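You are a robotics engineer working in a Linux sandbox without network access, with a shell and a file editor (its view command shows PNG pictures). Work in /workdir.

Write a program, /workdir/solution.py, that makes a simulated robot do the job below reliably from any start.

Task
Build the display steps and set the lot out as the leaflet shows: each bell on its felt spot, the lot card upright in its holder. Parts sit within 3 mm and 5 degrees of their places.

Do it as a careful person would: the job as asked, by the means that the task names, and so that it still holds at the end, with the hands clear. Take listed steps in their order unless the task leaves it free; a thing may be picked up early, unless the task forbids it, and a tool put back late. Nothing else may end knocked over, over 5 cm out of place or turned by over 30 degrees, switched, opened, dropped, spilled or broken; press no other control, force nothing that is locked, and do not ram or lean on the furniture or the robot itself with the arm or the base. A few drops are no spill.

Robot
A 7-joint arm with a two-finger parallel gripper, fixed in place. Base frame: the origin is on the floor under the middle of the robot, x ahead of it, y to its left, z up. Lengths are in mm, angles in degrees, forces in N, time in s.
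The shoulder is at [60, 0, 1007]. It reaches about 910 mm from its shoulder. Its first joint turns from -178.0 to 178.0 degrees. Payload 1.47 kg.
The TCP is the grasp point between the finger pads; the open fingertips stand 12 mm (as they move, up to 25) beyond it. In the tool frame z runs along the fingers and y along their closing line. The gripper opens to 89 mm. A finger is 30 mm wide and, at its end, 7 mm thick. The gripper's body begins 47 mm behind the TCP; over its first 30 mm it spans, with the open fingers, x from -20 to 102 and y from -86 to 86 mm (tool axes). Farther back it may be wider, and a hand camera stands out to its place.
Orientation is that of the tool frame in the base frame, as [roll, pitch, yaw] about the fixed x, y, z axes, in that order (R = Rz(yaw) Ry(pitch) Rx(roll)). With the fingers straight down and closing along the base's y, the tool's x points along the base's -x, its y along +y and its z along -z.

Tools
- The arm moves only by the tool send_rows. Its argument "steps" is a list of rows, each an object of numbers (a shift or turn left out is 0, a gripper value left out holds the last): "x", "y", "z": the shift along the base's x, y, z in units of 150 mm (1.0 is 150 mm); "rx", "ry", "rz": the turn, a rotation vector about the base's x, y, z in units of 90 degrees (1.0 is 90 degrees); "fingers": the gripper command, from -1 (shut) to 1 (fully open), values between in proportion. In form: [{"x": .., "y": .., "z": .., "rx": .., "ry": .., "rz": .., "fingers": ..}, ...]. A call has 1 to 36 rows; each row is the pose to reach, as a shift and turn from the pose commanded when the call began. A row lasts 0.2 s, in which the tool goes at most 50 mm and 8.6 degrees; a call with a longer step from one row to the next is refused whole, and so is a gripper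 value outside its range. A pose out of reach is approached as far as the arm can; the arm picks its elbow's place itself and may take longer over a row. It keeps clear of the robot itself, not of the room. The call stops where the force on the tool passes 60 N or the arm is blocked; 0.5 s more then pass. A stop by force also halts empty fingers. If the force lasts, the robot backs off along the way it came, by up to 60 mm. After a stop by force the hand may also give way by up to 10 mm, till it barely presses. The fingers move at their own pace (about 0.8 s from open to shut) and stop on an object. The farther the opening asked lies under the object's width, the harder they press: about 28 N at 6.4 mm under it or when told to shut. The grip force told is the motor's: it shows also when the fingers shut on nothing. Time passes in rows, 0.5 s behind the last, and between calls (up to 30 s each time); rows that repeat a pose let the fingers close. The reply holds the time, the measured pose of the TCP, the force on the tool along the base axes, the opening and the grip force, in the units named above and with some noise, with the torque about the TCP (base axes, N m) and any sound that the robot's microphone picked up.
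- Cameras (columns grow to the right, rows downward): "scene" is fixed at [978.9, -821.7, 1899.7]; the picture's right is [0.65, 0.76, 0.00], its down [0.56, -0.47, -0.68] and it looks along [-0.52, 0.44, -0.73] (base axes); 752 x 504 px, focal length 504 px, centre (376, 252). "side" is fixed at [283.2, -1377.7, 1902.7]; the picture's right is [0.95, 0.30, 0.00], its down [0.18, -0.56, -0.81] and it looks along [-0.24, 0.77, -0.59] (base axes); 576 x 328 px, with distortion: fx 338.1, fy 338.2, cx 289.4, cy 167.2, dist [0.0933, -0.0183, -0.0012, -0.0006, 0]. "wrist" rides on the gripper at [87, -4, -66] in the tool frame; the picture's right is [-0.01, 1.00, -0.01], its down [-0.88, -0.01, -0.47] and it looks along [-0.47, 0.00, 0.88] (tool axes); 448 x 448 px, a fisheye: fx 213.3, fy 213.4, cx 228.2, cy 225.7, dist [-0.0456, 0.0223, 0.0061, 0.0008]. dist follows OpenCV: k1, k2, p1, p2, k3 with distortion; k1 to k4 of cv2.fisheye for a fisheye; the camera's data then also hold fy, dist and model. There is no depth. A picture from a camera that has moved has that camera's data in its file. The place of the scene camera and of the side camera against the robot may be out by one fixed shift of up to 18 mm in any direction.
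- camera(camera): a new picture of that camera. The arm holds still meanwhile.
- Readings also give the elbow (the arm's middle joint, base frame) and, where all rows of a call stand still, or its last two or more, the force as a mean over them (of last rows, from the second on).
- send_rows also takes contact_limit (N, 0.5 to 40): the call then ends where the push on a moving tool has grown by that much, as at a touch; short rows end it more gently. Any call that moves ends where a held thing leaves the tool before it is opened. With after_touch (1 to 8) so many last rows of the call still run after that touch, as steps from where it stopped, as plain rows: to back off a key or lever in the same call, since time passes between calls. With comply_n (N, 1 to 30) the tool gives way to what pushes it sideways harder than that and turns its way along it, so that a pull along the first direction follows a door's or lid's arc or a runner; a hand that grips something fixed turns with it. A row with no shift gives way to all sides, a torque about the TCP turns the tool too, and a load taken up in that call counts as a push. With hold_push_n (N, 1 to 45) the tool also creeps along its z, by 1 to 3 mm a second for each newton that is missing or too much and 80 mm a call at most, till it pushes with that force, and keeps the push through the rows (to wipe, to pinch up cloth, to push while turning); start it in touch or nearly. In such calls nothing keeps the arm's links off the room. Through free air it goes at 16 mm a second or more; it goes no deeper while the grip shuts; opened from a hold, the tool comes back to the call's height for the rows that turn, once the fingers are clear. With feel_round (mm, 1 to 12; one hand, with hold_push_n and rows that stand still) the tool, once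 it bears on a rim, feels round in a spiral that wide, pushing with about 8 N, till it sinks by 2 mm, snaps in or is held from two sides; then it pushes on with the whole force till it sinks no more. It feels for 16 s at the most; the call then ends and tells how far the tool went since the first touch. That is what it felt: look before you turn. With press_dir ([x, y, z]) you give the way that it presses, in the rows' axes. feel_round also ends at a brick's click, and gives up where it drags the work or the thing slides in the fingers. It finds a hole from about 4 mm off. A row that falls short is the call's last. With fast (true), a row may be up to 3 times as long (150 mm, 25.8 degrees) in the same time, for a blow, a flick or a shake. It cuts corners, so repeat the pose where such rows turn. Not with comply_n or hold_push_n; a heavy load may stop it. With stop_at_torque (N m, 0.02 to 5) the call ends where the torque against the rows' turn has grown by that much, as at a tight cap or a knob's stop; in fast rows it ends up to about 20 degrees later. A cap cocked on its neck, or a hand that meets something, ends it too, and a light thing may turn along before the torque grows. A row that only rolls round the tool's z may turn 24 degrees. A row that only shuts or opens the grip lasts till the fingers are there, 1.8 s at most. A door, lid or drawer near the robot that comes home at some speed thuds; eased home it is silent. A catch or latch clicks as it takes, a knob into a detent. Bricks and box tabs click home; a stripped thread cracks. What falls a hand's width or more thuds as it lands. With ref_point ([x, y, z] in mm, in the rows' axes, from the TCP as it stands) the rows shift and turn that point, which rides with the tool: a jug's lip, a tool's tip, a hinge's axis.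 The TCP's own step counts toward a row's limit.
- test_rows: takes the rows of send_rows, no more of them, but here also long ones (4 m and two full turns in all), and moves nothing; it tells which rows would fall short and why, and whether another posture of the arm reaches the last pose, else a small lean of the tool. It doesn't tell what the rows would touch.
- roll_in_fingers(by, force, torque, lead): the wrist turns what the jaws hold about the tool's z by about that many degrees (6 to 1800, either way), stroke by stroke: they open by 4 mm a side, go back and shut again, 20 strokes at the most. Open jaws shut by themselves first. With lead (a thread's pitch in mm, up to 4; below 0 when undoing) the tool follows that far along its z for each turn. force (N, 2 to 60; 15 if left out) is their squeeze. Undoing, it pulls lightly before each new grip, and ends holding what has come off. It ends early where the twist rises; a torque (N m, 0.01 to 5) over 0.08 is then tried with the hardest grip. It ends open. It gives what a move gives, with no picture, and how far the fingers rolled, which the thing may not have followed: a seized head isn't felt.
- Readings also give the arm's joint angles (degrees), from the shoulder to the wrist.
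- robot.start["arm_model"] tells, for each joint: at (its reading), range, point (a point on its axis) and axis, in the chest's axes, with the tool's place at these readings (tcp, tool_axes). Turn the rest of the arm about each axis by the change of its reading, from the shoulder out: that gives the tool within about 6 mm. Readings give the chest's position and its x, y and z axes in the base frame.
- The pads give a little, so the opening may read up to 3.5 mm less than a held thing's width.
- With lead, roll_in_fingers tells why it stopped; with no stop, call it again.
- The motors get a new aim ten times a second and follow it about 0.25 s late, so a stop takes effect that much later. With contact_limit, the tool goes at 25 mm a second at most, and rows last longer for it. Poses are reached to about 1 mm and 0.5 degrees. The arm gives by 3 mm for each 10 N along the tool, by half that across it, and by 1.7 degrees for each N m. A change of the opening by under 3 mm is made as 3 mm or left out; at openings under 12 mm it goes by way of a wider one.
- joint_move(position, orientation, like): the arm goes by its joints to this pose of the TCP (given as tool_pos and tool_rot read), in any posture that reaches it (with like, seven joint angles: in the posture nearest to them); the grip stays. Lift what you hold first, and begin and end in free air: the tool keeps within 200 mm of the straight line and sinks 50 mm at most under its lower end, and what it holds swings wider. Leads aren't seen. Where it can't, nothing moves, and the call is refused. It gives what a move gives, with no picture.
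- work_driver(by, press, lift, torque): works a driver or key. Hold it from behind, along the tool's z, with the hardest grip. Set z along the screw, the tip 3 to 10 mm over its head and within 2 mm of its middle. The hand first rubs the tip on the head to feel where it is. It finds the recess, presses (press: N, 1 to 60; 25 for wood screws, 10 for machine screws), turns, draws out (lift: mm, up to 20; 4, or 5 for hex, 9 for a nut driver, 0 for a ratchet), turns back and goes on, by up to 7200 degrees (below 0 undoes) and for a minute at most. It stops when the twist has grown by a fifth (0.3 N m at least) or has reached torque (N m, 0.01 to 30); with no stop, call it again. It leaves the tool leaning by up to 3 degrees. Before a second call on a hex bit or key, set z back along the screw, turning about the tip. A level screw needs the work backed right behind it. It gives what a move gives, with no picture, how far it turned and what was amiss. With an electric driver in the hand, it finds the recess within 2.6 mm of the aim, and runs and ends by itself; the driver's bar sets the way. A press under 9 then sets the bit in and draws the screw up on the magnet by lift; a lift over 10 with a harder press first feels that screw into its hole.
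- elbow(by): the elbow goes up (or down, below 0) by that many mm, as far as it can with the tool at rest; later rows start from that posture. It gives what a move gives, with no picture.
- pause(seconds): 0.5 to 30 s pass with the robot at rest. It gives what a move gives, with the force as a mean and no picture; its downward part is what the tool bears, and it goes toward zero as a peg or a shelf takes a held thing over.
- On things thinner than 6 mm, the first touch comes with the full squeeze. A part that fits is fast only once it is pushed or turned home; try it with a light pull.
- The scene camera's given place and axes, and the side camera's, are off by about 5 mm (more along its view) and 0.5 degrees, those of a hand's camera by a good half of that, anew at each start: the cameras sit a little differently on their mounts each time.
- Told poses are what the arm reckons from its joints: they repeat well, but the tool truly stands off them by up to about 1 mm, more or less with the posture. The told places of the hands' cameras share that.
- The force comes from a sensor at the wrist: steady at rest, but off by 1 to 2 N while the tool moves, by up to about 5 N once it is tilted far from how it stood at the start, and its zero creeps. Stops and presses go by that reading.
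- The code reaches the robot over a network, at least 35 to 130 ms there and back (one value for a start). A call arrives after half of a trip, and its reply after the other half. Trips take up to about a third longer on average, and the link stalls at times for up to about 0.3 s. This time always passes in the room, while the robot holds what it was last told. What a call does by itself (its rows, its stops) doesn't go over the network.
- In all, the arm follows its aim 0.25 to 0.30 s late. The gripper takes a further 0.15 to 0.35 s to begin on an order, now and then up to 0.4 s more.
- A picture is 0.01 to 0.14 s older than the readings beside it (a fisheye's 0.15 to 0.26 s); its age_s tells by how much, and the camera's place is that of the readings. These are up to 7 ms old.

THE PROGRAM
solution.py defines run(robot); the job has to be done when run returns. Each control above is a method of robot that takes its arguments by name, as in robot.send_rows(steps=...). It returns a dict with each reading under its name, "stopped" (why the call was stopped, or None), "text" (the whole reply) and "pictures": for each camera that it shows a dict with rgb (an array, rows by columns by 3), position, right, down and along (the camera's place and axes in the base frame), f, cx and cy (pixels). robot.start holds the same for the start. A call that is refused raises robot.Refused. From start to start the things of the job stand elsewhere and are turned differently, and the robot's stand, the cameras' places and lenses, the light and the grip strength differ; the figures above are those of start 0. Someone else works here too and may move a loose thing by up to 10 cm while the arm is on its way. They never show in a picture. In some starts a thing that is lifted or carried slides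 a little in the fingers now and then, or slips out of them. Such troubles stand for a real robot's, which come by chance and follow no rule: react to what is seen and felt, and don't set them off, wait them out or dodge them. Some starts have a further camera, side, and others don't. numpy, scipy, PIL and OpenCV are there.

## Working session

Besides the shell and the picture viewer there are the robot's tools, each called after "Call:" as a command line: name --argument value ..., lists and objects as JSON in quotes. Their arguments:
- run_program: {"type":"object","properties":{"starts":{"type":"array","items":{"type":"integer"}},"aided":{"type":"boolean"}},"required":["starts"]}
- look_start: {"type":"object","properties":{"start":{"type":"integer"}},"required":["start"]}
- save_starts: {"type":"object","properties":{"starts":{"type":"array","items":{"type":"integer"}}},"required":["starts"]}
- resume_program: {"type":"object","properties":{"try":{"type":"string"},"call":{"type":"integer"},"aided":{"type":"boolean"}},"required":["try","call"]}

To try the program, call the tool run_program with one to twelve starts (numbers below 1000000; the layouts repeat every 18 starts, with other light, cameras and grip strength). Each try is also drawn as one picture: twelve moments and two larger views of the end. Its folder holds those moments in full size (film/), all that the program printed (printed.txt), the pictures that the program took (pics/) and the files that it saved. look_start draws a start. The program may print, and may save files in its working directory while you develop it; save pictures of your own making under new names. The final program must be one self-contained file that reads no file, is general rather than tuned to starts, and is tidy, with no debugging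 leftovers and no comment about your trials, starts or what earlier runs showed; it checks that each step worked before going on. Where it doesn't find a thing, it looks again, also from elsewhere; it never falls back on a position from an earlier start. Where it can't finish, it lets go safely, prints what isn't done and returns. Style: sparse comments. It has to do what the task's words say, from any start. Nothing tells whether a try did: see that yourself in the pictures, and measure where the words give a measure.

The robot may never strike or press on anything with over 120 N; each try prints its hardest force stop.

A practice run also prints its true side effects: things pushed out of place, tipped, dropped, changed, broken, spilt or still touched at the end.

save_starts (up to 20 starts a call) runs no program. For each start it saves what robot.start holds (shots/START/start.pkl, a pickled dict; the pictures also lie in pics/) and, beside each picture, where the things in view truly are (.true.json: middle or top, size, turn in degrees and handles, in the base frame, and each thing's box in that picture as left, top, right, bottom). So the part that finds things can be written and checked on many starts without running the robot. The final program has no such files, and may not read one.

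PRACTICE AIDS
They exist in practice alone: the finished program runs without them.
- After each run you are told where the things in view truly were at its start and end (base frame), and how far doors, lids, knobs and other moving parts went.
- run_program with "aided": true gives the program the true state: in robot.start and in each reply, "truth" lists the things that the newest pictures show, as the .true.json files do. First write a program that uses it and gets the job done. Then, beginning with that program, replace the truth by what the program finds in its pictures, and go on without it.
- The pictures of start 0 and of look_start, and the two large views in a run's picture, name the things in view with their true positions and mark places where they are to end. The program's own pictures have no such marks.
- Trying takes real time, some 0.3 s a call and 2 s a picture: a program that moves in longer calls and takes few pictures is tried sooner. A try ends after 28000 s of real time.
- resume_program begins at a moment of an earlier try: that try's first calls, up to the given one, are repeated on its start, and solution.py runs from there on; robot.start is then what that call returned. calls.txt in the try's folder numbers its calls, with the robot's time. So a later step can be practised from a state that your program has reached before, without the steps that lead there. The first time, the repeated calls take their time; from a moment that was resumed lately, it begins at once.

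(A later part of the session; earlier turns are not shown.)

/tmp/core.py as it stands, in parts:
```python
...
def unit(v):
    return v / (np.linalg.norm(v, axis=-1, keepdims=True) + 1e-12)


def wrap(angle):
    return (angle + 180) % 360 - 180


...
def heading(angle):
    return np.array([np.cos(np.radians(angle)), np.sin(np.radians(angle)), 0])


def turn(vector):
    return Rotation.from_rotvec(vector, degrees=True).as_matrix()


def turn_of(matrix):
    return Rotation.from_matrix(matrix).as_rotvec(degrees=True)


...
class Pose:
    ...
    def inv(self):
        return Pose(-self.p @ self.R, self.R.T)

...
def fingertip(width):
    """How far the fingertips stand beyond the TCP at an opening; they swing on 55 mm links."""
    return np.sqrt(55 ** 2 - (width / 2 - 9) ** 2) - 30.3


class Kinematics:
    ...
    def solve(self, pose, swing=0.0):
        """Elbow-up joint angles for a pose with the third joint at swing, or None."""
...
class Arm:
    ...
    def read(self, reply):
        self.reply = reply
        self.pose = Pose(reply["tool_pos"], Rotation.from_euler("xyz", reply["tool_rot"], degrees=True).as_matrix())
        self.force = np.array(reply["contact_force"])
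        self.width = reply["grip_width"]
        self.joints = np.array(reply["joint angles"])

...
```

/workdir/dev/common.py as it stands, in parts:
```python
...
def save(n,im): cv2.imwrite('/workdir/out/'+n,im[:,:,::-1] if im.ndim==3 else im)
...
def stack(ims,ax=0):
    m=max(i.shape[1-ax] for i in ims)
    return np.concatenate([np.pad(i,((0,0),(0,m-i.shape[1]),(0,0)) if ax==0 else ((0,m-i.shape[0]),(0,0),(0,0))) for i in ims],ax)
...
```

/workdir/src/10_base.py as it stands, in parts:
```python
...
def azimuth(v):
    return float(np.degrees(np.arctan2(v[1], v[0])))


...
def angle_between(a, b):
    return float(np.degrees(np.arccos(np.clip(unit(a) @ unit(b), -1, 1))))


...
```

```bash
cd /workdir; cat runs/007_*/printed.txt | head; cat > src/30_models.py <<'E'
# ---------------------------------------------------------------- the kit
# Proportions of the parts in mm; their common scale is measured from the board.
# Board: origin on its top, card holder toward -y. Other parts: origin under their middle.

BOARD = dict(half_x=112, half_y=108, thick=16, mortise_y=(-34, 76), mortise=(6.3, 15.3),
             holder_y=-90, holder=(46, 9, 10), slot=(36, 1.8))
SPAN = 84  # from the middle to a cheek
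TENON = 10
CHEEK_Y = 26.5  # the cheek's middle on the board
RISERS = (-84, -28, 28)
STEPS = (41, 75, 109)
DOWELS = (-55, 0, 55)
NOTCH = (68, 75, 85)  # for the brace: from y, to y, floor
BRACE = (100, 3, 49)
TREAD = (100, 26, 8)
FELT = (53, 22, 0.8)  # spacing, radius, thickness
CARD = (35, 1, 46)


def box_edges(lo, hi, bottom=False):
    """Edges as (end, end, one face, other face); a face is its normal times its width."""
    lo, hi = np.array(lo, float), np.array(hi, float)
    size, edges = hi - lo, []
    for axis in range(3):
        i, j = (axis + 1) % 3, (axis + 2) % 3
        for si, sj in itertools.product((-1, 1), repeat=2):
            a = lo.copy()
            a[i], a[j] = (lo, hi)[si > 0][i], (lo, hi)[sj > 0][j]
            b = a.copy()
            b[axis] = hi[axis]
            if bottom or b[2] > lo[2]:
                edges.append((a, b, np.eye(3)[i] * si * size[j], np.eye(3)[j] * sj * size[i]))
    return edges


def outline(corners):
    corners = np.array(corners, float)
    return [(a, b, Z * 99, Z * 99) for a, b in zip(corners, np.roll(corners, -1, 0))]


def rectangle(x, y, z, half_x, half_y):
    return outline([(x + i * half_x, y + j * half_y, z) for i, j in ((-1, -1), (1, -1), (1, 1), (-1, 1))])


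def circle(x, y, z, radius, count):
    radius /= np.cos(np.pi / count)
    return outline([(x, y, z) + radius * heading(360 * k / count) for k in range(count)])


def plate_edges(profile, along, across, half):
    """Edges of an upright plate with an anticlockwise (along, z) profile."""
    points = [along * a + Z * z for a, z in profile]
    sides = [b - a for a, b in zip(points, points[1:] + points[:1])]
    faces = [along * (d @ Z) - Z * (d @ along) for d in sides]
    edges = []
    for k, (a, d) in enumerate(zip(points, sides)):
        edges.append((a - across * half, a + across * half, faces[k - 1], faces[k]))
        for side in (across, -across):
            edges.append((a + side * half, a + d + side * half, side * 40, unit(faces[k]) * 2 * half))
    return edges


class Shape:
    """Points along a part's edges, and boxes that fill it."""

    def __init__(self, edges, boxes, scale, spacing=3.0):
        rows = []
        for a, b, first, second in edges:
            length = np.linalg.norm(b - a)
            count = max(1, int(round((length - 2) / spacing)))
            for k in (np.arange(count) + 0.5) / count - 0.5:
                rows.append(((a + b) / 2 + unit(b - a) * k * (length - 2), unit(b - a), first, second))
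        self.points, self.tangents, *self.faces = np.array(rows).transpose(1, 0, 2)
        self.points = self.points * scale
        self.boxes = np.array(boxes, float) * scale

    def seen_from(self, eye, focal):
        """Points and tangents of the edges that face the eye and do not merge with a neighbour."""
        sight = eye - self.points
        widths = np.array([(face * sight).sum(1) for face in self.faces]) * focal / (sight ** 2).sum(1)
        keep = (widths.max(0) > 0) & ((widths.min(0) <= 0) | (widths.min(0) > 3))
        return self.points[keep], self.tangents[keep]

    def hides(self, eye, points):
        return blocked(eye, points, self.boxes + [[0.3], [-0.3]])


def blocked(eye, points, boxes):
    """Which sight lines from the eye to the points cross one of the boxes."""
    cuts = (boxes[None] - eye) / (points - eye + 1e-9)[:, None, None]
    enter, leave = cuts.min(2).max(2), cuts.max(2).min(2)
    return ((enter < leave) & (enter < 1) & (leave > 0)).any(1)


def board_shape(scale):
    b = BOARD
    hx, hy, hz = b["holder"]
    boxes = [((-b["half_x"], -b["half_y"], -b["thick"]), (b["half_x"], b["half_y"], 0)),
             ((-hx, b["holder_y"] - hy, 0), (hx, b["holder_y"] + hy, hz))]
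    edges = box_edges(*boxes[0]) + box_edges(*boxes[1]) + rectangle(0, b["holder_y"], hz, *b["slot"])
    for x, y in itertools.product((-SPAN, SPAN), b["mortise_y"]):
        edges += rectangle(x, y, 0, *b["mortise"])
    return Shape(edges, boxes, scale)


def cheek_shape(scale):
    (y0, y1, y2), (z0, z1, z2), (n0, n1, floor) = RISERS, STEPS, NOTCH
    profile = [(y0, TENON), (-y0, TENON), (-y0, z2), (n1, z2), (n1, floor), (n0, floor), (n0, z2),
               (y2, z2), (y2, z1), (y1, z1), (y1, z0), (y0, z0)]
    blocks = [(y0, -y0, TENON, z0), (y1, -y0, TENON, z1), (y2, -y0, TENON, floor), (y2, n0, z1, z2), (n1, -y0, z1, z2)]
    boxes = [((-6, a, c), (6, b, d)) for a, b, c, d in blocks]
    boxes += [((-4, y - 4, z), (4, y + 4, z + 10)) for y, z in zip(DOWELS, STEPS)]
    return Shape(plate_edges(profile, Y, X, 6), boxes, scale)


def brace_shape(scale):
    x, y, z = BRACE
    inner, outer = SPAN - 6.5, SPAN + 6.5
    right = [(inner, 0), (inner, z / 2), (outer, z / 2), (outer, 0), (x, 0), (x, z)]
    profile = right + [(-a, b) for a, b in right[::-1]]
    boxes = [((a, -y, c), (b, y, z)) for a, b, c in ((-inner, inner, 0), (-x, x, z / 2), (-x, -outer, 0), (outer, x, 0))]
    return Shape(plate_edges(profile, X, Y, y), boxes, scale)


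def tread_shape(scale):
    x, y, z = TREAD
    box = ((-x, -y, 0), (x, y, z))
    edges = box_edges(*box)
    for k in (-1, 0, 1):
        edges += circle(k * FELT[0], 0, z + FELT[2], FELT[1], 40)
    for k in (-1, 1):
        edges += circle(k * SPAN, 0, z, 4, 12)
    return Shape(edges, [box], scale)


def card_shape(scale):
    x, y, z = CARD
    box = ((-x, -y, 10), (x, y, z))
    return Shape(box_edges(*box), [box], scale, spacing=2.0)


class Thing:
    def __init__(self, name, shape, pose):
        self.name, self.shape, self.pose = name, shape, pose


E
cat > src/40_vision.py <<'E'
# ---------------------------------------------------------------- pictures

def sample(image, pixels):
    flat = pixels.reshape(-1, 2).astype(np.float32)
    padded = np.pad(flat, ((0, -len(flat) % 512 + 512), (0, 0))).reshape(-1, 512, 2)
    values = cv2.remap(image, padded, None, cv2.INTER_LINEAR)
    return values.reshape(len(padded) * 512, -1)[:len(flat)].reshape(pixels.shape[:-1] + image.shape[2:])


class View:
    """A picture of the hand camera. mount holds the correction of its told place."""

    def __init__(self, picture, tool, width, mount):
        self.rgb = picture["rgb"].astype(np.float32)
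        self.log = cv2.GaussianBlur(np.log(self.rgb + 25), (0, 0), 0.7)
        axes = np.c_[picture["right"], picture["down"], picture["along"]]
        self.told = Pose(picture["position"], turn(turn_of(axes)))
        self.focal = np.array([picture["f"], picture["fy"]])
        self.centre = np.array([picture["cx"], picture["cy"]])
        self.lens = np.r_[picture["dist"][::-1], 1]
        self.tool, self.width, self.mount = tool, width, mount

    @property
    def pose(self):
        return self.told @ self.mount

    def project(self, points):
        local = self.pose.inv(points)
        radius = np.hypot(local[..., 0], local[..., 1]) + 1e-9
        angle = np.arctan2(radius, local[..., 2])
        return local[..., :2] * (angle * np.polyval(self.lens, angle ** 2) / radius)[..., None] * self.focal + self.centre

    def rays(self, pixels):
        flat = (np.asarray(pixels, float) - self.centre) / self.focal
        bent = angle = np.linalg.norm(flat, axis=-1, keepdims=True)
        for _ in range(10):
            angle = bent / np.polyval(self.lens, angle ** 2)
        return np.concatenate([unit(flat) * np.sin(angle), np.cos(angle)], -1) @ self.pose.R.T

    def shows(self, points):
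        """Which points lie in the picture and are not behind the gripper."""
        flat = points.reshape(-1, 3)
        size = np.array(self.rgb.shape[1::-1])
        pixels = self.project(flat)
        inside = np.linalg.norm(pixels - self.centre, axis=1) < 0.5 * size[0] - 4
        inside &= np.all(np.abs(pixels - size / 2) < size / 2 - 6, axis=1)
        eye, local = self.tool.inv(self.pose.p), self.tool.inv(flat[inside])
        half, tip = self.width / 2, fingertip(self.width)
        hand = [((-60, -90, -120), (30, 90, -39))]
        for reach, end in ((12, tip + 1.5), (18, tip - 12), (44, tip - 36)):
            hand += [((-17, half - 1.5, -60), (17, half + reach, end)), ((-17, -half - reach, -60), (17, 1.5 - half, end))]
        inside[inside] = ~blocked(eye, local, np.array(hand, float))
        return inside.reshape(points.shape[:-1])


def visible_edges(view, thing, others):
    eye = view.pose.p
    local_eye = thing.pose.inv(eye)
    points, tangents = thing.shape.seen_from(local_eye, view.focal[0])
    keep = ~thing.shape.hides(local_eye, points)
    points, tangents = thing.pose(points[keep]), tangents[keep] @ thing.pose.R.T
    keep = view.shows(points) & ~covered(eye, points, [t for t in others if t is not thing])
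    return points[keep], tangents[keep]


def covered(eye, points, things):
    hidden = np.zeros(len(points), bool)
    for thing in things:
        back = thing.pose.inv
        hidden |= blocked(back(eye), back(points), thing.shape.boxes + [[-1, -1, 0], [1, 1, -1]])
    return hidden


def measure_edges(view, points, tangents, reach):
    """For each edge point: the offset in px to the picture's edge, its strength, and px per mm of a shift."""
    pixels = view.project(points)
    jacobian = np.stack([view.project(points + axis * 0.1) - pixels for axis in (X, Y, Z)], -1) / 0.1
    along = unit((jacobian * tangents[:, None]).sum(-1))
    normal = along[:, ::-1] * [1, -1]
    offsets = np.arange(-reach - 1, reach + 1.01, 0.5)
    line = pixels[:, None] + normal[:, None] * offsets[:, None]
    profile = sum(sample(view.log, line + along[:, None] * k) for k in (-1.3, 0, 1.3)) / 3
    change = profile[:, 2:] - profile[:, :-2]
    grey = change.mean(-1)
    slope = np.sqrt(grey ** 2 + 2 * ((change - grey[..., None]) ** 2).sum(-1))
    before, here, after = slope[:, :-2], slope[:, 1:-1], slope[:, 2:]
    offsets = offsets[2:-2]
    merit = (here >= before) * (here > after) * here / (here + 0.1) * np.exp(-(offsets / reach) ** 2)
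    pick = np.arange(len(points)), merit.argmax(1)
    fine = 0.25 * (before[pick] - after[pick]) / np.minimum(before[pick] - 2 * here[pick] + after[pick], -1e-9)
    strength = (merit[pick] > 0) * here[pick] ** 2 / (here[pick] ** 2 + 0.04 ** 2)
    return offsets[pick[1]] + np.clip(fine, -0.5, 0.5), strength, (jacobian * normal[:, :, None]).sum(1)


FLAT = (30, 30, 0, 0, 0, 20)  # freedom of a fit: mm along and degrees about the base's x, y, z
LEVEL = (30, 30, 10, 0, 0, 20)
FREE = (30, 30, 30, 20, 20, 20)


def robust_step(jacobian, offsets, strength, tolerance, spread, gone):
    """Least squares that shrugs off stray edges; spread holds the parameters near where they began."""
    hold = np.diag(1 / (np.asarray(spread, float) ** 2 + 1e-10))
    step = np.zeros(jacobian.shape[1])
    for width in (2, 1.4, 1, 1):
        weight = strength / (1 + ((offsets - jacobian @ step) / (tolerance * width)) ** 2) ** 2
        step = np.linalg.solve(jacobian.T @ (jacobian * weight[:, None]) + hold, jacobian.T @ (weight * offsets) - hold @ gone)
    return step


def fit(thing, views, freedom, others=(), reaches=(6, 4, 3, 2, 2)):
    """Moves a thing's pose onto its edges in the views."""
    gone = np.zeros(6)
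    for reach in reaches:
        rows = []
        for view in views:
            points, tangents = visible_edges(view, thing, others)
            offsets, strength, gain = measure_edges(view, points, tangents, reach)
            rows.append(np.c_[gain, np.radians(np.cross(points - thing.pose.p, gain)), offsets, strength])
        rows = np.vstack(rows)
        step = robust_step(rows[:, :6], rows[:, 6], rows[:, 7], reach / 2.5, freedom, gone)
        gone += step
        thing.pose = Pose(thing.pose.p + step[:3], turn(step[3:]) @ thing.pose.R)
    return support(thing, views, others)


def support(thing, views, others=()):
    """The share of a thing's visible edges that the views confirm."""
    found, expected = 0, 0
    for view in views:
        offsets, strength, _ = measure_edges(view, *visible_edges(view, thing, others), 3)
        found += (strength * np.exp(-(offsets / 1.2) ** 2)).sum()
        expected += len(offsets)
    return found / max(expected, 20)


def calibrate(board, scale, views, mount, reaches):
    """Fits the board's pose, the kit's scale and the camera's place on the hand together."""
    spread = np.r_[30, 30, 30, 0, 0, 20, 0.1, 3, 3, 3, 0.5, 0.5, 0.5]
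    gone = np.r_[np.zeros(7), mount.p, turn_of(mount.R)]
    for reach in reaches:
        rows = []
        for view in views:
            points, tangents = visible_edges(view, board, ())
            offsets, strength, gain = measure_edges(view, points, tangents, reach)
            arm, eye = points - board.pose.p, view.pose
            rows.append(np.c_[gain, np.radians(np.cross(arm, gain)), (arm * gain).sum(1), -gain @ eye.R,
                              -np.radians(np.cross(points - eye.p, gain)) @ eye.R, offsets, strength])
        rows = np.vstack(rows)
        step = robust_step(rows[:, :13], rows[:, 13], rows[:, 14], reach / 2.5, spread, gone)
        gone += step
        scale *= 1 + step[6]
        board.pose, board.shape = Pose(board.pose.p + step[:3], turn(step[3:6]) @ board.pose.R), board_shape(scale)
        mount.p, mount.R = mount(step[7:10]), mount.R @ turn(step[10:])
    return scale


E
cat > dev/d.py <<'E'
import glob as _g, time
from common import *
_src=''.join(open(f).read() for f in sorted(_g.glob('/workdir/src/[1-8]*.py')))
open('/tmp/core.py','w').write(_src)
exec(compile(_src,'/tmp/core.py','exec'))
IDS=[0,1,2,3,4,5,6,7,8,10,11,13]
def toolpose(r): return Pose(r['tool_pos'],Rotation.from_euler('xyz',r['tool_rot'],degrees=True).as_matrix())
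def data(i,run=7):
    d=pickle.load(open(f'/workdir/runs/{run:03d}_start{i}/data.pkl','rb')); m=Pose(); V={}
    for v in d['views']: V.setdefault(v['tag'],[]).append(View(v['pic'],toolpose(v['reply']),v['reply']['grip_width'],m))
    return d['truth'],V,m
def tpose(t,dz=0): return Pose([*t['centre'][:2],(t['foot_top_z'][0]+t['centre'][2]-t['size'][2]/2)/2+dz],turn(Z*t['yaw']))
def tscale(T): return sum(max(t['size'][:2]) for t in T if t['name'] in('display board','slotted brace'))/424
def overlay(view,things,k=2,others=None,crop=None):
    im=cv2.resize((255*(view.rgb/255)**.75).astype(np.uint8),None,fx=k,fy=k,interpolation=cv2.INTER_CUBIC)
    for t in things:
        p,tg=visible_edges(view,t,things if others is None else others)
        o,s,_=measure_edges(view,p,tg,3)
        for q,g in zip(view.project(p),s*np.exp(-(o/1.2)**2)):
            cv2.circle(im,tuple(np.round(((q+.5)*k-.5)*8).astype(int)),6,(0,255,255) if g>.4 else (255,0,255),-1,cv2.LINE_AA,3)
    if crop:
        c=view.project(things[0].pose(things[0].shape.boxes.reshape(-1,3).mean(0)))*k; w,h=crop
        x=int(np.clip(c[0]-w/2,0,im.shape[1]-w));y=int(np.clip(c[1]-h/2,0,im.shape[0]-h)); im=im[y:y+h,x:x+w]
    return im
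def calib(i):
    T,V,m=data(i); f=f'/workdir/out/cal{i}.pkl'
    b,s,mp,mR=pickle.load(open(f,'rb')); m.p,m.R=mp,mR
    return T,V,Thing('board',board_shape(s),Pose(*b)),s
E
cat > dev/t1.py <<'E'
from d import *
for i in IDS:
    T,V,m=data(i); s0=tscale(T); t0=time.time()
    b=Thing('board',board_shape(s0),tpose(T[0],BOARD['thick']*s0)); p0=b.pose
    s=calibrate(b,s0,V['board'],m,(8,6,4,3,2,2,2))
    dev=[]
    for v in V['board']:
        c=Thing('b',b.shape,b.pose); fit(c,[v],LEVEL); dev.append(c.pose.p-b.pose.p)
    print(i,'s %.4f %.4f'%(s,s/s0),b.pose.p-p0.p,'%.2f'%wrap(b.pose.yaw-p0.yaw),m.p,turn_of(m.R),'%.2f'%support(b,V['board']),np.std(dev,0),'%.1f'%(time.time()-t0))
    pickle.dump(((b.pose.p,b.pose.R),s,m.p,m.R),open(f'/workdir/out/cal{i}.pkl','wb'))
E
cd dev; python3 t1.py
```

```text
0 s 0.9715 0.9973 [-0.93  0.05 -0.2 ] 0.72 [-1.96  0.09 -1.17] [-0.55 -0.01 -0.02] 0.82 [0.14 0.11 0.16] 0.4
1 s 0.9461 0.9955 [-0.87 -0.43 -0.95] -0.40 [ 1.11 -0.97  1.56] [-0.26 -0.27 -0.11] 0.76 [0.18 0.09 0.28] 0.3
2 s 0.9482 0.9927 [-0.45 -0.68 -0.09] -0.58 [ 0.91 -0.02 -4.24] [ 0.06 -0.25 -0.02] 0.80 [0.29 0.16 0.2 ] 0.3
3 s 0.9269 1.0001 [-0.86  0.44 -0.8 ] -0.13 [-2.12  1.55 -2.03] [-0.49  0.42 -0.39] 0.82 [0.13 0.15 0.21] 0.4
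4 s 0.9433 0.9900 [ 0.35  0.2  -0.38] 0.03 [1.79 2.46 7.16] [ 0.09  0.49 -0.06] 0.80 [0.22 0.16 0.14] 0.4
5 s 0.9852 0.9946 [ 0.83  1.19 -1.37] -0.18 [-1.19  4.26  8.62] [-0.34  0.03  0.11] 0.76 [0.22 0.11 0.19] 0.4
6 s 0.9340 0.9950 [ 0.48  0.37 -0.45] -0.43 [-2.1   0.43  1.95] [-0.3   0.11  0.18] 0.78 [0.08 0.2  0.2 ] 0.4
7 s 0.9200 0.9951 [ 0.39 -0.83 -0.89] 0.37 [ 2.67  2.59 -2.26] [-0.4   0.03  0.05] 0.76 [0.12 0.13 0.09] 0.3
8 s 0.9974 1.0021 [-0.78  0.69 -1.96] -0.97 [ 0.73 -1.43  0.41] [-0.15 -0.02  0.9 ] 0.81 [0.17 0.24 0.21] 0.3
10 s 0.9818 1.0031 [-0.32  0.89 -0.4 ] 0.91 [ 0.81 -1.1  -2.49] [-0.31 -0.09 -0.41] 0.81 [0.1  0.23 0.31] 0.3
11 s 0.9903 0.9950 [-0.22 -1.08  0.23] 0.05 [-2.48  0.01  0.69] [-0.25 -0.2  -0.04] 0.81 [0.09 0.14 0.14] 0.3
13 s 0.9790 0.9978 [-0.48  0.69 -0.33] -0.09 [2.03 1.78 0.34] [-0.23  0.16 -0.48] 0.78 [0.11 0.1  0.27] 0.3
```

```bash
cd /workdir/dev; cat > t2.py <<'E'
from d import *
import sys, collections
kind=sys.argv[1]
acc=collections.defaultdict(list); ims=[]
for i in IDS:
    T,V,b,s=calib(i)
    if kind=='board': th=[b]; vs=V['board']
    else:
        sh=globals()[kind+'_shape'](s); vs=V['cheek']+V['bell'] if kind=='cheek' else V['tread']+V['over2']
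        th=[Thing(kind,sh,tpose(t)) for t in T if kind in t['name']]
        for t in th:
            p0=t.pose; q=fit(t,vs,LEVEL,th)
            if len(sys.argv)>2: print(i,p0.inv(t.pose.p),'%.2f %.2f z %.2f'%(wrap(t.pose.yaw-p0.yaw),q,(t.pose.p[2]-b.pose.p[2])/s))
    for t in th:
        for v in vs:
            p,tg=visible_edges(v,t,th); o,st,g=measure_edges(v,p,tg,3)
            lp=t.pose.inv(p)/s; lt=tg@t.pose.R; lg=g@t.pose.R*s
            for a,d,gg,oo,ss in zip(lp,lt,lg,o,st):
                ax=np.abs(d).argmax()
                if abs(d[ax])<.9999:
                    c=min((-SPAN,-FELT[0],0,FELT[0],SPAN),key=lambda c:abs(np.hypot(a[0]-c,a[1])-(4 if abs(c)==SPAN else FELT[1]))); n=unit(np.r_[a[0]-c,a[1],0])
                    acc[('circ',c,round(a[2],1))].append([gg[0],gg@n,gg[2],oo,ss]); continue
                o2=[j for j in range(3) if j!=ax]
                if kind!='board':
                    for j in ((0,) if kind=='cheek' else (0,1)):
                        if a[j]<0: a[j]*=-1; gg[j]*=-1
                acc[('xyz'[ax],round(a[o2[0]],1),round(a[o2[1]],1))].append([*gg[o2],oo,ss])
out=[]
for k,r in sorted(acc.items()):
    r=np.array(r); n=r.shape[1]-2
    if len(r)<40: continue
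    out.append(f'{k[0]} {k[1]:g},{k[2]:g} n{len(r)} {robust_step(r[:,:n],r[:,n],r[:,n+1],.8,[1]*n,np.zeros(n))}')
print('; '.join(out))
E
python3 t2.py board; python3 t2.py cheek v; python3 t2.py brace v; python3 t2.py tread
```

```text
x -108,0 n5661 [ 0.59 -0.29]; x -99,10 n2444 [-0.86 -0.5 ]; x -91.8,10 n1918 [-0.06  0.48]; x -88.2,10 n1923 [-1.04 -0.38]; x -81,10 n1702 [-0.27 -0.24]; x -49.3,-0 n670 [-1.12 -0.12]; x -18.7,0 n672 [-1.75  0.3 ]; x 60.7,0 n664 [-1.2   0.54]; x 91.3,0 n627 [-1.7   0.05]; x 108,0 n5798 [ 0.31 -0.02]; y -112,0 n5504 [ 0.16 -0.03]; y -90.3,0 n1649 [ 0.08 -0.39]; y -77.7,0 n1661 [-0.11  0.99]; y -46,10 n353 [-0.17  0.18]; y -36,10 n84 [0.11 0.02]; y 36,10 n84 [-0.23  0.13]; y 46,10 n357 [0.07 0.23]; y 77.7,0 n1661 [0.09 0.84]; y 90.3,0 n1617 [-0.18 -0.26]; y 112,0 n5481 [-0.1  -0.11]; z -46,-99 n54 [ 0.36 -0.  ]; z -46,-81 n210 [ 0.38 -0.8 ]; z 46,-99 n45 [-0.14  0.28]; z 46,-81 n213 [-0.63 -0.48]
0 [-0.29 -1.91 -2.61] 0.40 0.70 z -12.61
0 [-0.22 -2.43 -2.86] 0.23 0.74 z -12.86
1 [ 0.67  0.73 -2.56] -0.55 0.75 z -11.97
1 [ 0.08  2.12 -3.14] -0.59 0.71 z -12.57
2 [ 2.    0.85 -2.12] -0.20 0.83 z -12.72
2 [ 2.08  0.78 -2.09] -0.28 0.81 z -12.70
3 [-0.56 -0.41 -2.1 ] 0.07 0.78 z -12.00
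3 [-0.77 -0.95 -2.6 ] -0.09 0.78 z -12.54
4 [ 0.14 -0.21 -2.41] 0.46 0.75 z -11.95
4 [-0.48 -0.25 -3.13] 0.39 0.74 z -12.71
5 [-1.19  0.19 -2.97] -0.00 0.75 z -11.62
5 [-0.7   0.81 -3.48] 0.08 0.74 z -12.14
6 [-1.69  0.73 -1.74] 0.12 0.78 z -11.57
6 [-1.66  1.18 -2.4 ] 0.12 0.75 z -12.29
7 [ 0.29  0.28 -1.75] -0.13 0.76 z -11.58
7 [-0.29  0.26 -2.48] -0.20 0.74 z -12.37
8 [-0.27  1.46 -2.69] -0.39 0.61 z -10.93
8 [ 1.01 -1.64 -4.09] -0.67 0.59 z -12.33
10 [-0.66 -1.9  -1.7 ] 0.17 0.78 z -11.41
10 [-0.27 -1.13 -2.04] 0.00 0.75 z -11.76
11 [ 1.12  0.47 -2.2 ] 0.12 0.82 z -11.97
11 [ 0.43  1.35 -2.71] 0.07 0.75 z -12.48
13 [-0.6  -0.64 -1.37] 0.15 0.70 z -11.23
13 [-0.47 -0.21 -2.37] -0.00 0.71 z -12.25
x -84,10 n117 [ 0.33 -0.2 ]; x -84,41 n349 [-0.91 -0.05]; x -28,41 n156 [0.61 0.9 ]; x -28,75 n410 [-0.8  -0.74]; x 28,75 n286 [1.07 0.29]; x 28,109 n304 [-0.73 -0.02]; x 68,109 n272 [0.63 0.33]; x 75,85 n202 [ 0.09 -0.04]; x 75,109 n302 [0.31 0.1 ]; x 84,109 n301 [0.08 0.48]; y 6,10 n6293 [0.18 0.53]; y 6,41 n4209 [ 0.23 -0.19]; y 6,75 n4279 [0.27 0.02]; y 6,85 n230 [-0.35 -0.  ]; y 6,109 n2834 [0.1  0.02]; z 6,-84 n1420 [-0.64 -0.18]; z 6,-28 n1799 [0.22 0.14]; z 6,28 n1752 [0.2  0.03]; z 6,68 n815 [-0.22  0.51]; z 6,75 n1089 [-0.51  0.57]; z 6,84 n3479 [-0.13 -0.23]
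0 [ 1.12  0.41 -0.74] 1.03 0.53 z -10.68
1 [-0.84  0.12 -1.9 ] 0.24 0.71 z -10.74
2 [-1.08  1.3  -1.31] -0.17 0.80 z -11.61
3 [0.68 0.38 0.05] 0.60 0.72 z -9.42
4 [ 0.34  0.34 -0.87] 0.41 0.75 z -10.32
5 [ 0.15 -1.04 -2.11] 0.08 0.76 z -11.00
6 [ 0.76 -1.65 -0.3 ] -0.27 0.81 z -10.04
7 [ 0.14 -0.25 -1.62] 0.25 0.79 z -11.17
8 [-1.06 -0.5  -2.43] -0.41 0.64 z -10.67
10 [ 1.49  0.18 -0.19] 0.77 0.67 z -9.87
11 [-1.4   0.6  -1.71] -0.36 0.80 z -11.72
13 [ 0.39 -0.18 -0.67] 0.69 0.71 z -10.25
x 3,0 n3080 [-0.27  0.56]; x 3,24.5 n448 [0.08 0.96]; x 3,49 n6421 [ 0.07 -0.12]; y 90.5,0 n64 [0.81 0.78]; y 100,49 n114 [0.57 0.04]; z 77.5,3 n717 [-0.04 -0.08]; z 90.5,3 n498 [1.02 0.23]; z 100,3 n1783 [ 0.06 -0.15]
circ -84,8 n1764 [-0.18 -1.03  0.65]; circ -53,8.8 n6108 [0.79 0.02 0.05]; circ 0,8.8 n6696 [ 0.02 -0.04  0.01]; circ 53,8.8 n6423 [-0.77 -0.12 -0.01]; circ 84,8 n2015 [ 0.42 -1.04  0.14]; x 26,8 n13460 [0.05 0.08]; y 100,8 n4402 [ 0.49 -0.12]; z 100,26 n634 [-0.   -0.48]
```

```bash
cd /workdir; python3 - <<'E'
import re
p='src/40_vision.py'; s=open(p).read()
s=s.replace("self.log = cv2.GaussianBlur(np.log(self.rgb + 25), (0, 0), 0.7)","self.smooth = cv2.GaussianBlur(self.rgb, (0, 0), 0.7)")
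s=s.replace("sample(view.log,","sample(view.smooth,")
s=s.replace("change = profile[:, 2:] - profile[:, :-2]","change = (profile[:, 2:] - profile[:, :-2]) / (profile.mean(1, keepdims=True) + 25)")
open(p,'w').write(s)
p='src/30_models.py'; s=open(p).read()
s=s.replace("mortise_y=(-34, 76)","mortise_y=(-36, 74)").replace("holder_y=-90","holder_y=-91").replace("slot=(36, 1.8)","slot=(36, 1.5)")
s=s.replace("FELT = (53, 22, 0.8)","FELT = (52, 22, 0.8)").replace("z, 4, 12)","z, 3.2, 12)").replace("NOTCH = (68, 75, 85)","NOTCH = (68, 74.6, 85)")
open(p,'w').write(s)
E
cd dev; sed -i 's/(4 if abs/(3.2 if abs/' t2.py; python3 t1.py | cut -c1-60; python3 t2.py board; python3 t2.py cheek; python3 t2.py brace; python3 t2.py tread
```

```text
0 s 0.9727 0.9986 [-0.68 -0.35 -0.15] 0.75 [-2.33  0.83 -1.5
1 s 0.9488 0.9982 [-0.34 -0.2  -0.66] -0.26 [ 0.95 -1.    0.
2 s 0.9470 0.9914 [-0.52 -1.13  0.1 ] -0.60 [ 0.29 -0.12 -4.
3 s 0.9275 1.0007 [-0.32  0.38 -0.57] -0.13 [-1.78  2.09 -2.
4 s 0.9466 0.9935 [ 0.01  0.37 -0.13] 0.10 [2.49 2.16 6.5 ] 
5 s 0.9885 0.9979 [ 0.32  0.89 -0.66] -0.20 [-0.96  4.    7.
6 s 0.9340 0.9951 [ 0.39  0.83 -0.36] -0.52 [-1.86  0.8   2.
7 s 0.9217 0.9969 [ 0.21 -0.49 -0.67] 0.38 [ 3.44  2.57 -2.5
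8 s 0.9946 0.9993 [-0.99  0.98 -1.87] -1.00 [ 1.29 -1.52  0.
10 s 0.9819 1.0032 [-0.22  0.39 -0.36] 0.85 [ 0.22 -0.75 -2.
11 s 0.9914 0.9961 [-0.03 -0.63  0.42] -0.01 [-2.47  0.27  0
13 s 0.9787 0.9976 [-0.18  0.25 -0.03] -0.10 [1.63 2.33 0.17
x -108,0 n5465 [ 0.01 -0.18]; x -100,10 n2442 [-0.1 -0. ]; x -92.5,10 n1916 [-0.07  0.33]; x -89.5,10 n1920 [-0.1  -0.36]; x -82,10 n1705 [-0.08 -0.32]; x -51.3,0 n669 [ 0.03 -0.08]; x -20.7,-0 n672 [-0.03  0.04]; x 58.7,0 n664 [0.07 0.2 ]; x 89.3,-0 n623 [0.04 0.02]; x 108,0 n5794 [-0.04  0.03]; y -112,0 n5499 [0.04 0.03]; y -90.3,0 n1648 [-0.09 -0.19]; y -77.7,-0 n1662 [0.04 0.57]; y -46,10 n353 [0.06 0.13]; y -36,10 n84 [-0.01 -0.12]; y 36,10 n83 [-0.04  0.07]; y 46,10 n356 [-0.06  0.07]; y 77.7,-0 n1662 [-0.06  0.52]; y 90.3,0 n1613 [ 0.02 -0.11]; y 112,0 n5475 [ 0. -0.]; z -46,-100 n54 [ 0.58 -0.01]; z -46,-82 n210 [ 0.12 -0.58]; z 46,-100 n45 [-0.34  0.58]; z 46,-82 n213 [-0.21 -0.18]
x -84,10 n117 [ 0.36 -0.13]; x -84,41 n352 [-0.75 -0.36]; x -28,41 n154 [0.52 0.98]; x -28,75 n410 [-0.62 -0.75]; x 28,75 n293 [0.88 0.46]; x 28,109 n305 [-0.72 -0.05]; x 68,109 n269 [0.5 0.2]; x 74.6,85 n189 [ 0.29 -0.34]; x 74.6,109 n303 [0.68 0.09]; x 84,109 n301 [-0.1   0.37]; y 6,10 n6358 [0.15 0.5 ]; y 6,41 n4194 [ 0.03 -0.18]; y 6,75 n4257 [ 0.11 -0.02]; y 6,85 n225 [-0.27 -0.03]; y 6,109 n2823 [-0.01 -0.04]; z 6,-84 n1410 [-0.9  -0.31]; z 6,-28 n1789 [-0.    0.08]; z 6,28 n1741 [0.01 0.07]; z 6,68 n822 [-0.34  0.4 ]; z 6,74.6 n1062 [-0.43  0.89]; z 6,84 n3506 [-0.23 -0.2 ]
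x 3,0 n3080 [-0.39  0.19]; x 3,24.5 n448 [-0.2   0.69]; x 3,49 n6419 [-0.06 -0.13]; y 90.5,0 n64 [0.86 0.74]; y 100,49 n114 [0.28 0.02]; z 77.5,3 n718 [-0.04 -0.29]; z 90.5,3 n494 [0.75 0.08]; z 100,3 n1783 [ 0.1  -0.28]
circ -84,8 n1762 [-0.09  0.07  0.38]; circ -52,8.8 n6090 [-0.15 -0.27 -0.15]; circ 0,8.8 n6671 [-0.01 -0.3  -0.18]; circ 52,8.8 n6398 [ 0.13 -0.34 -0.23]; circ 84,8 n2008 [ 0.31  0.14 -0.03]; x 26,8 n13389 [-0.05  0.14]; y 100,8 n4392 [0.24 0.21]; z 100,26 n633 [-0.04 -0.48]
```

```bash
cd /workdir/dev; cat > t3.py <<'E'
from d import *
def plane(view,pose,s,o,u,v,x0,x1,y0,y1,k):
    a,b=np.meshgrid(x0+(np.arange(int((x1-x0)*k))+.5)/k,y1-(np.arange(int((y1-y0)*k))+.5)/k)
    P=pose((np.array(o)+a[...,None]*u+b[...,None]*v)*s)
    return sample(view.rgb,view.project(P))
def deco(im,x0,x1,y0,y1,s,step=10):
    im=np.clip(255*(im/im.max())**.8,0,255).astype(np.uint8); g=im.copy()
    for x in range(-(-x0//step)*step,x1+1,step):
        X=int((x-x0)*s); cv2.line(g,(X,0),(X,g.shape[0]),(0,255,255),1)
    for y in range(-(-y0//step)*step,y1+1,step):
        Y=int((y1-y)*s); cv2.line(g,(0,Y),(g.shape[1],Y),(0,255,255),1)
    im=cv2.addWeighted(im,.85,g,.15,0)
    for x in range(-(-x0//step)*step,x1+1,step): cv2.putText(im,str(x),(int((x-x0)*s)-8,10),0,.33,(255,255,0),1)
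    for y in range(-(-y0//step)*step,y1+1,step): cv2.putText(im,str(y),(0,int((y1-y)*s)+3),0,.33,(255,255,0),1)
    return im
if __name__=='__main__':
  side=[];tops=[[],[],[]];bells={}
  for i in IDS:
    T,V,b,s=calib(i); sh=cheek_shape(s); vs=V['cheek']+V['bell']
    th=[Thing('c',sh,tpose(t)) for t in T if 'cheek' in t['name']]
    for t in th: fit(t,vs,LEVEL,th)
    for v in vs:
        e=th[0].pose.inv(v.pose.p)
        if e[0]>120: side.append(plane(v,th[0].pose,s,6*X,Y,Z,-90,90,0,125,6))
    for t in T:
        if 'bell' in t['name'] and ('copper' in t['name'] or 'red' in t['name']):
            p=tpose(t).p
            for v in V['board']+V['leaf']+V['bell']:
                d=v.pose.p-p-Z*30
                if angle_between(d,Z)>48 and np.linalg.norm(d)<400 and v.shows(np.array([p-Z*20,p+Z*100])).all():
                    bells.setdefault(t['name'],[]).append((np.linalg.norm(d),angle_between(d,Z),plane(v,Pose(p,turn(Z*azimuth(d))),s,0*X,Y,Z,-30,30,-15,90,6)))
  ims=[deco(np.median(side,0),-90,90,0,125,6)]
  row=[]
  for n,l in bells.items():
    l.sort(key=lambda a:a[0]); print(n,len(l),[(round(a[0]),round(a[1])) for a in l[:5]]); row.append(deco(np.median([a[2] for a in l[:5]],0),-30,30,-15,90,6))
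  save('a.png',stack([ims[0],stack(row,1)]))
E
python3 t3.py
```

```text
red enamel bell 8 [(257, 56), (326, 51), (359, 56), (369, 55), (374, 48)]
tall copper bell 5 [(375, 49), (376, 48), (377, 49), (395, 68), (399, 51)]
copper knob bell 6 [(297, 61), (311, 48), (314, 50), (322, 58), (329, 51)]
```

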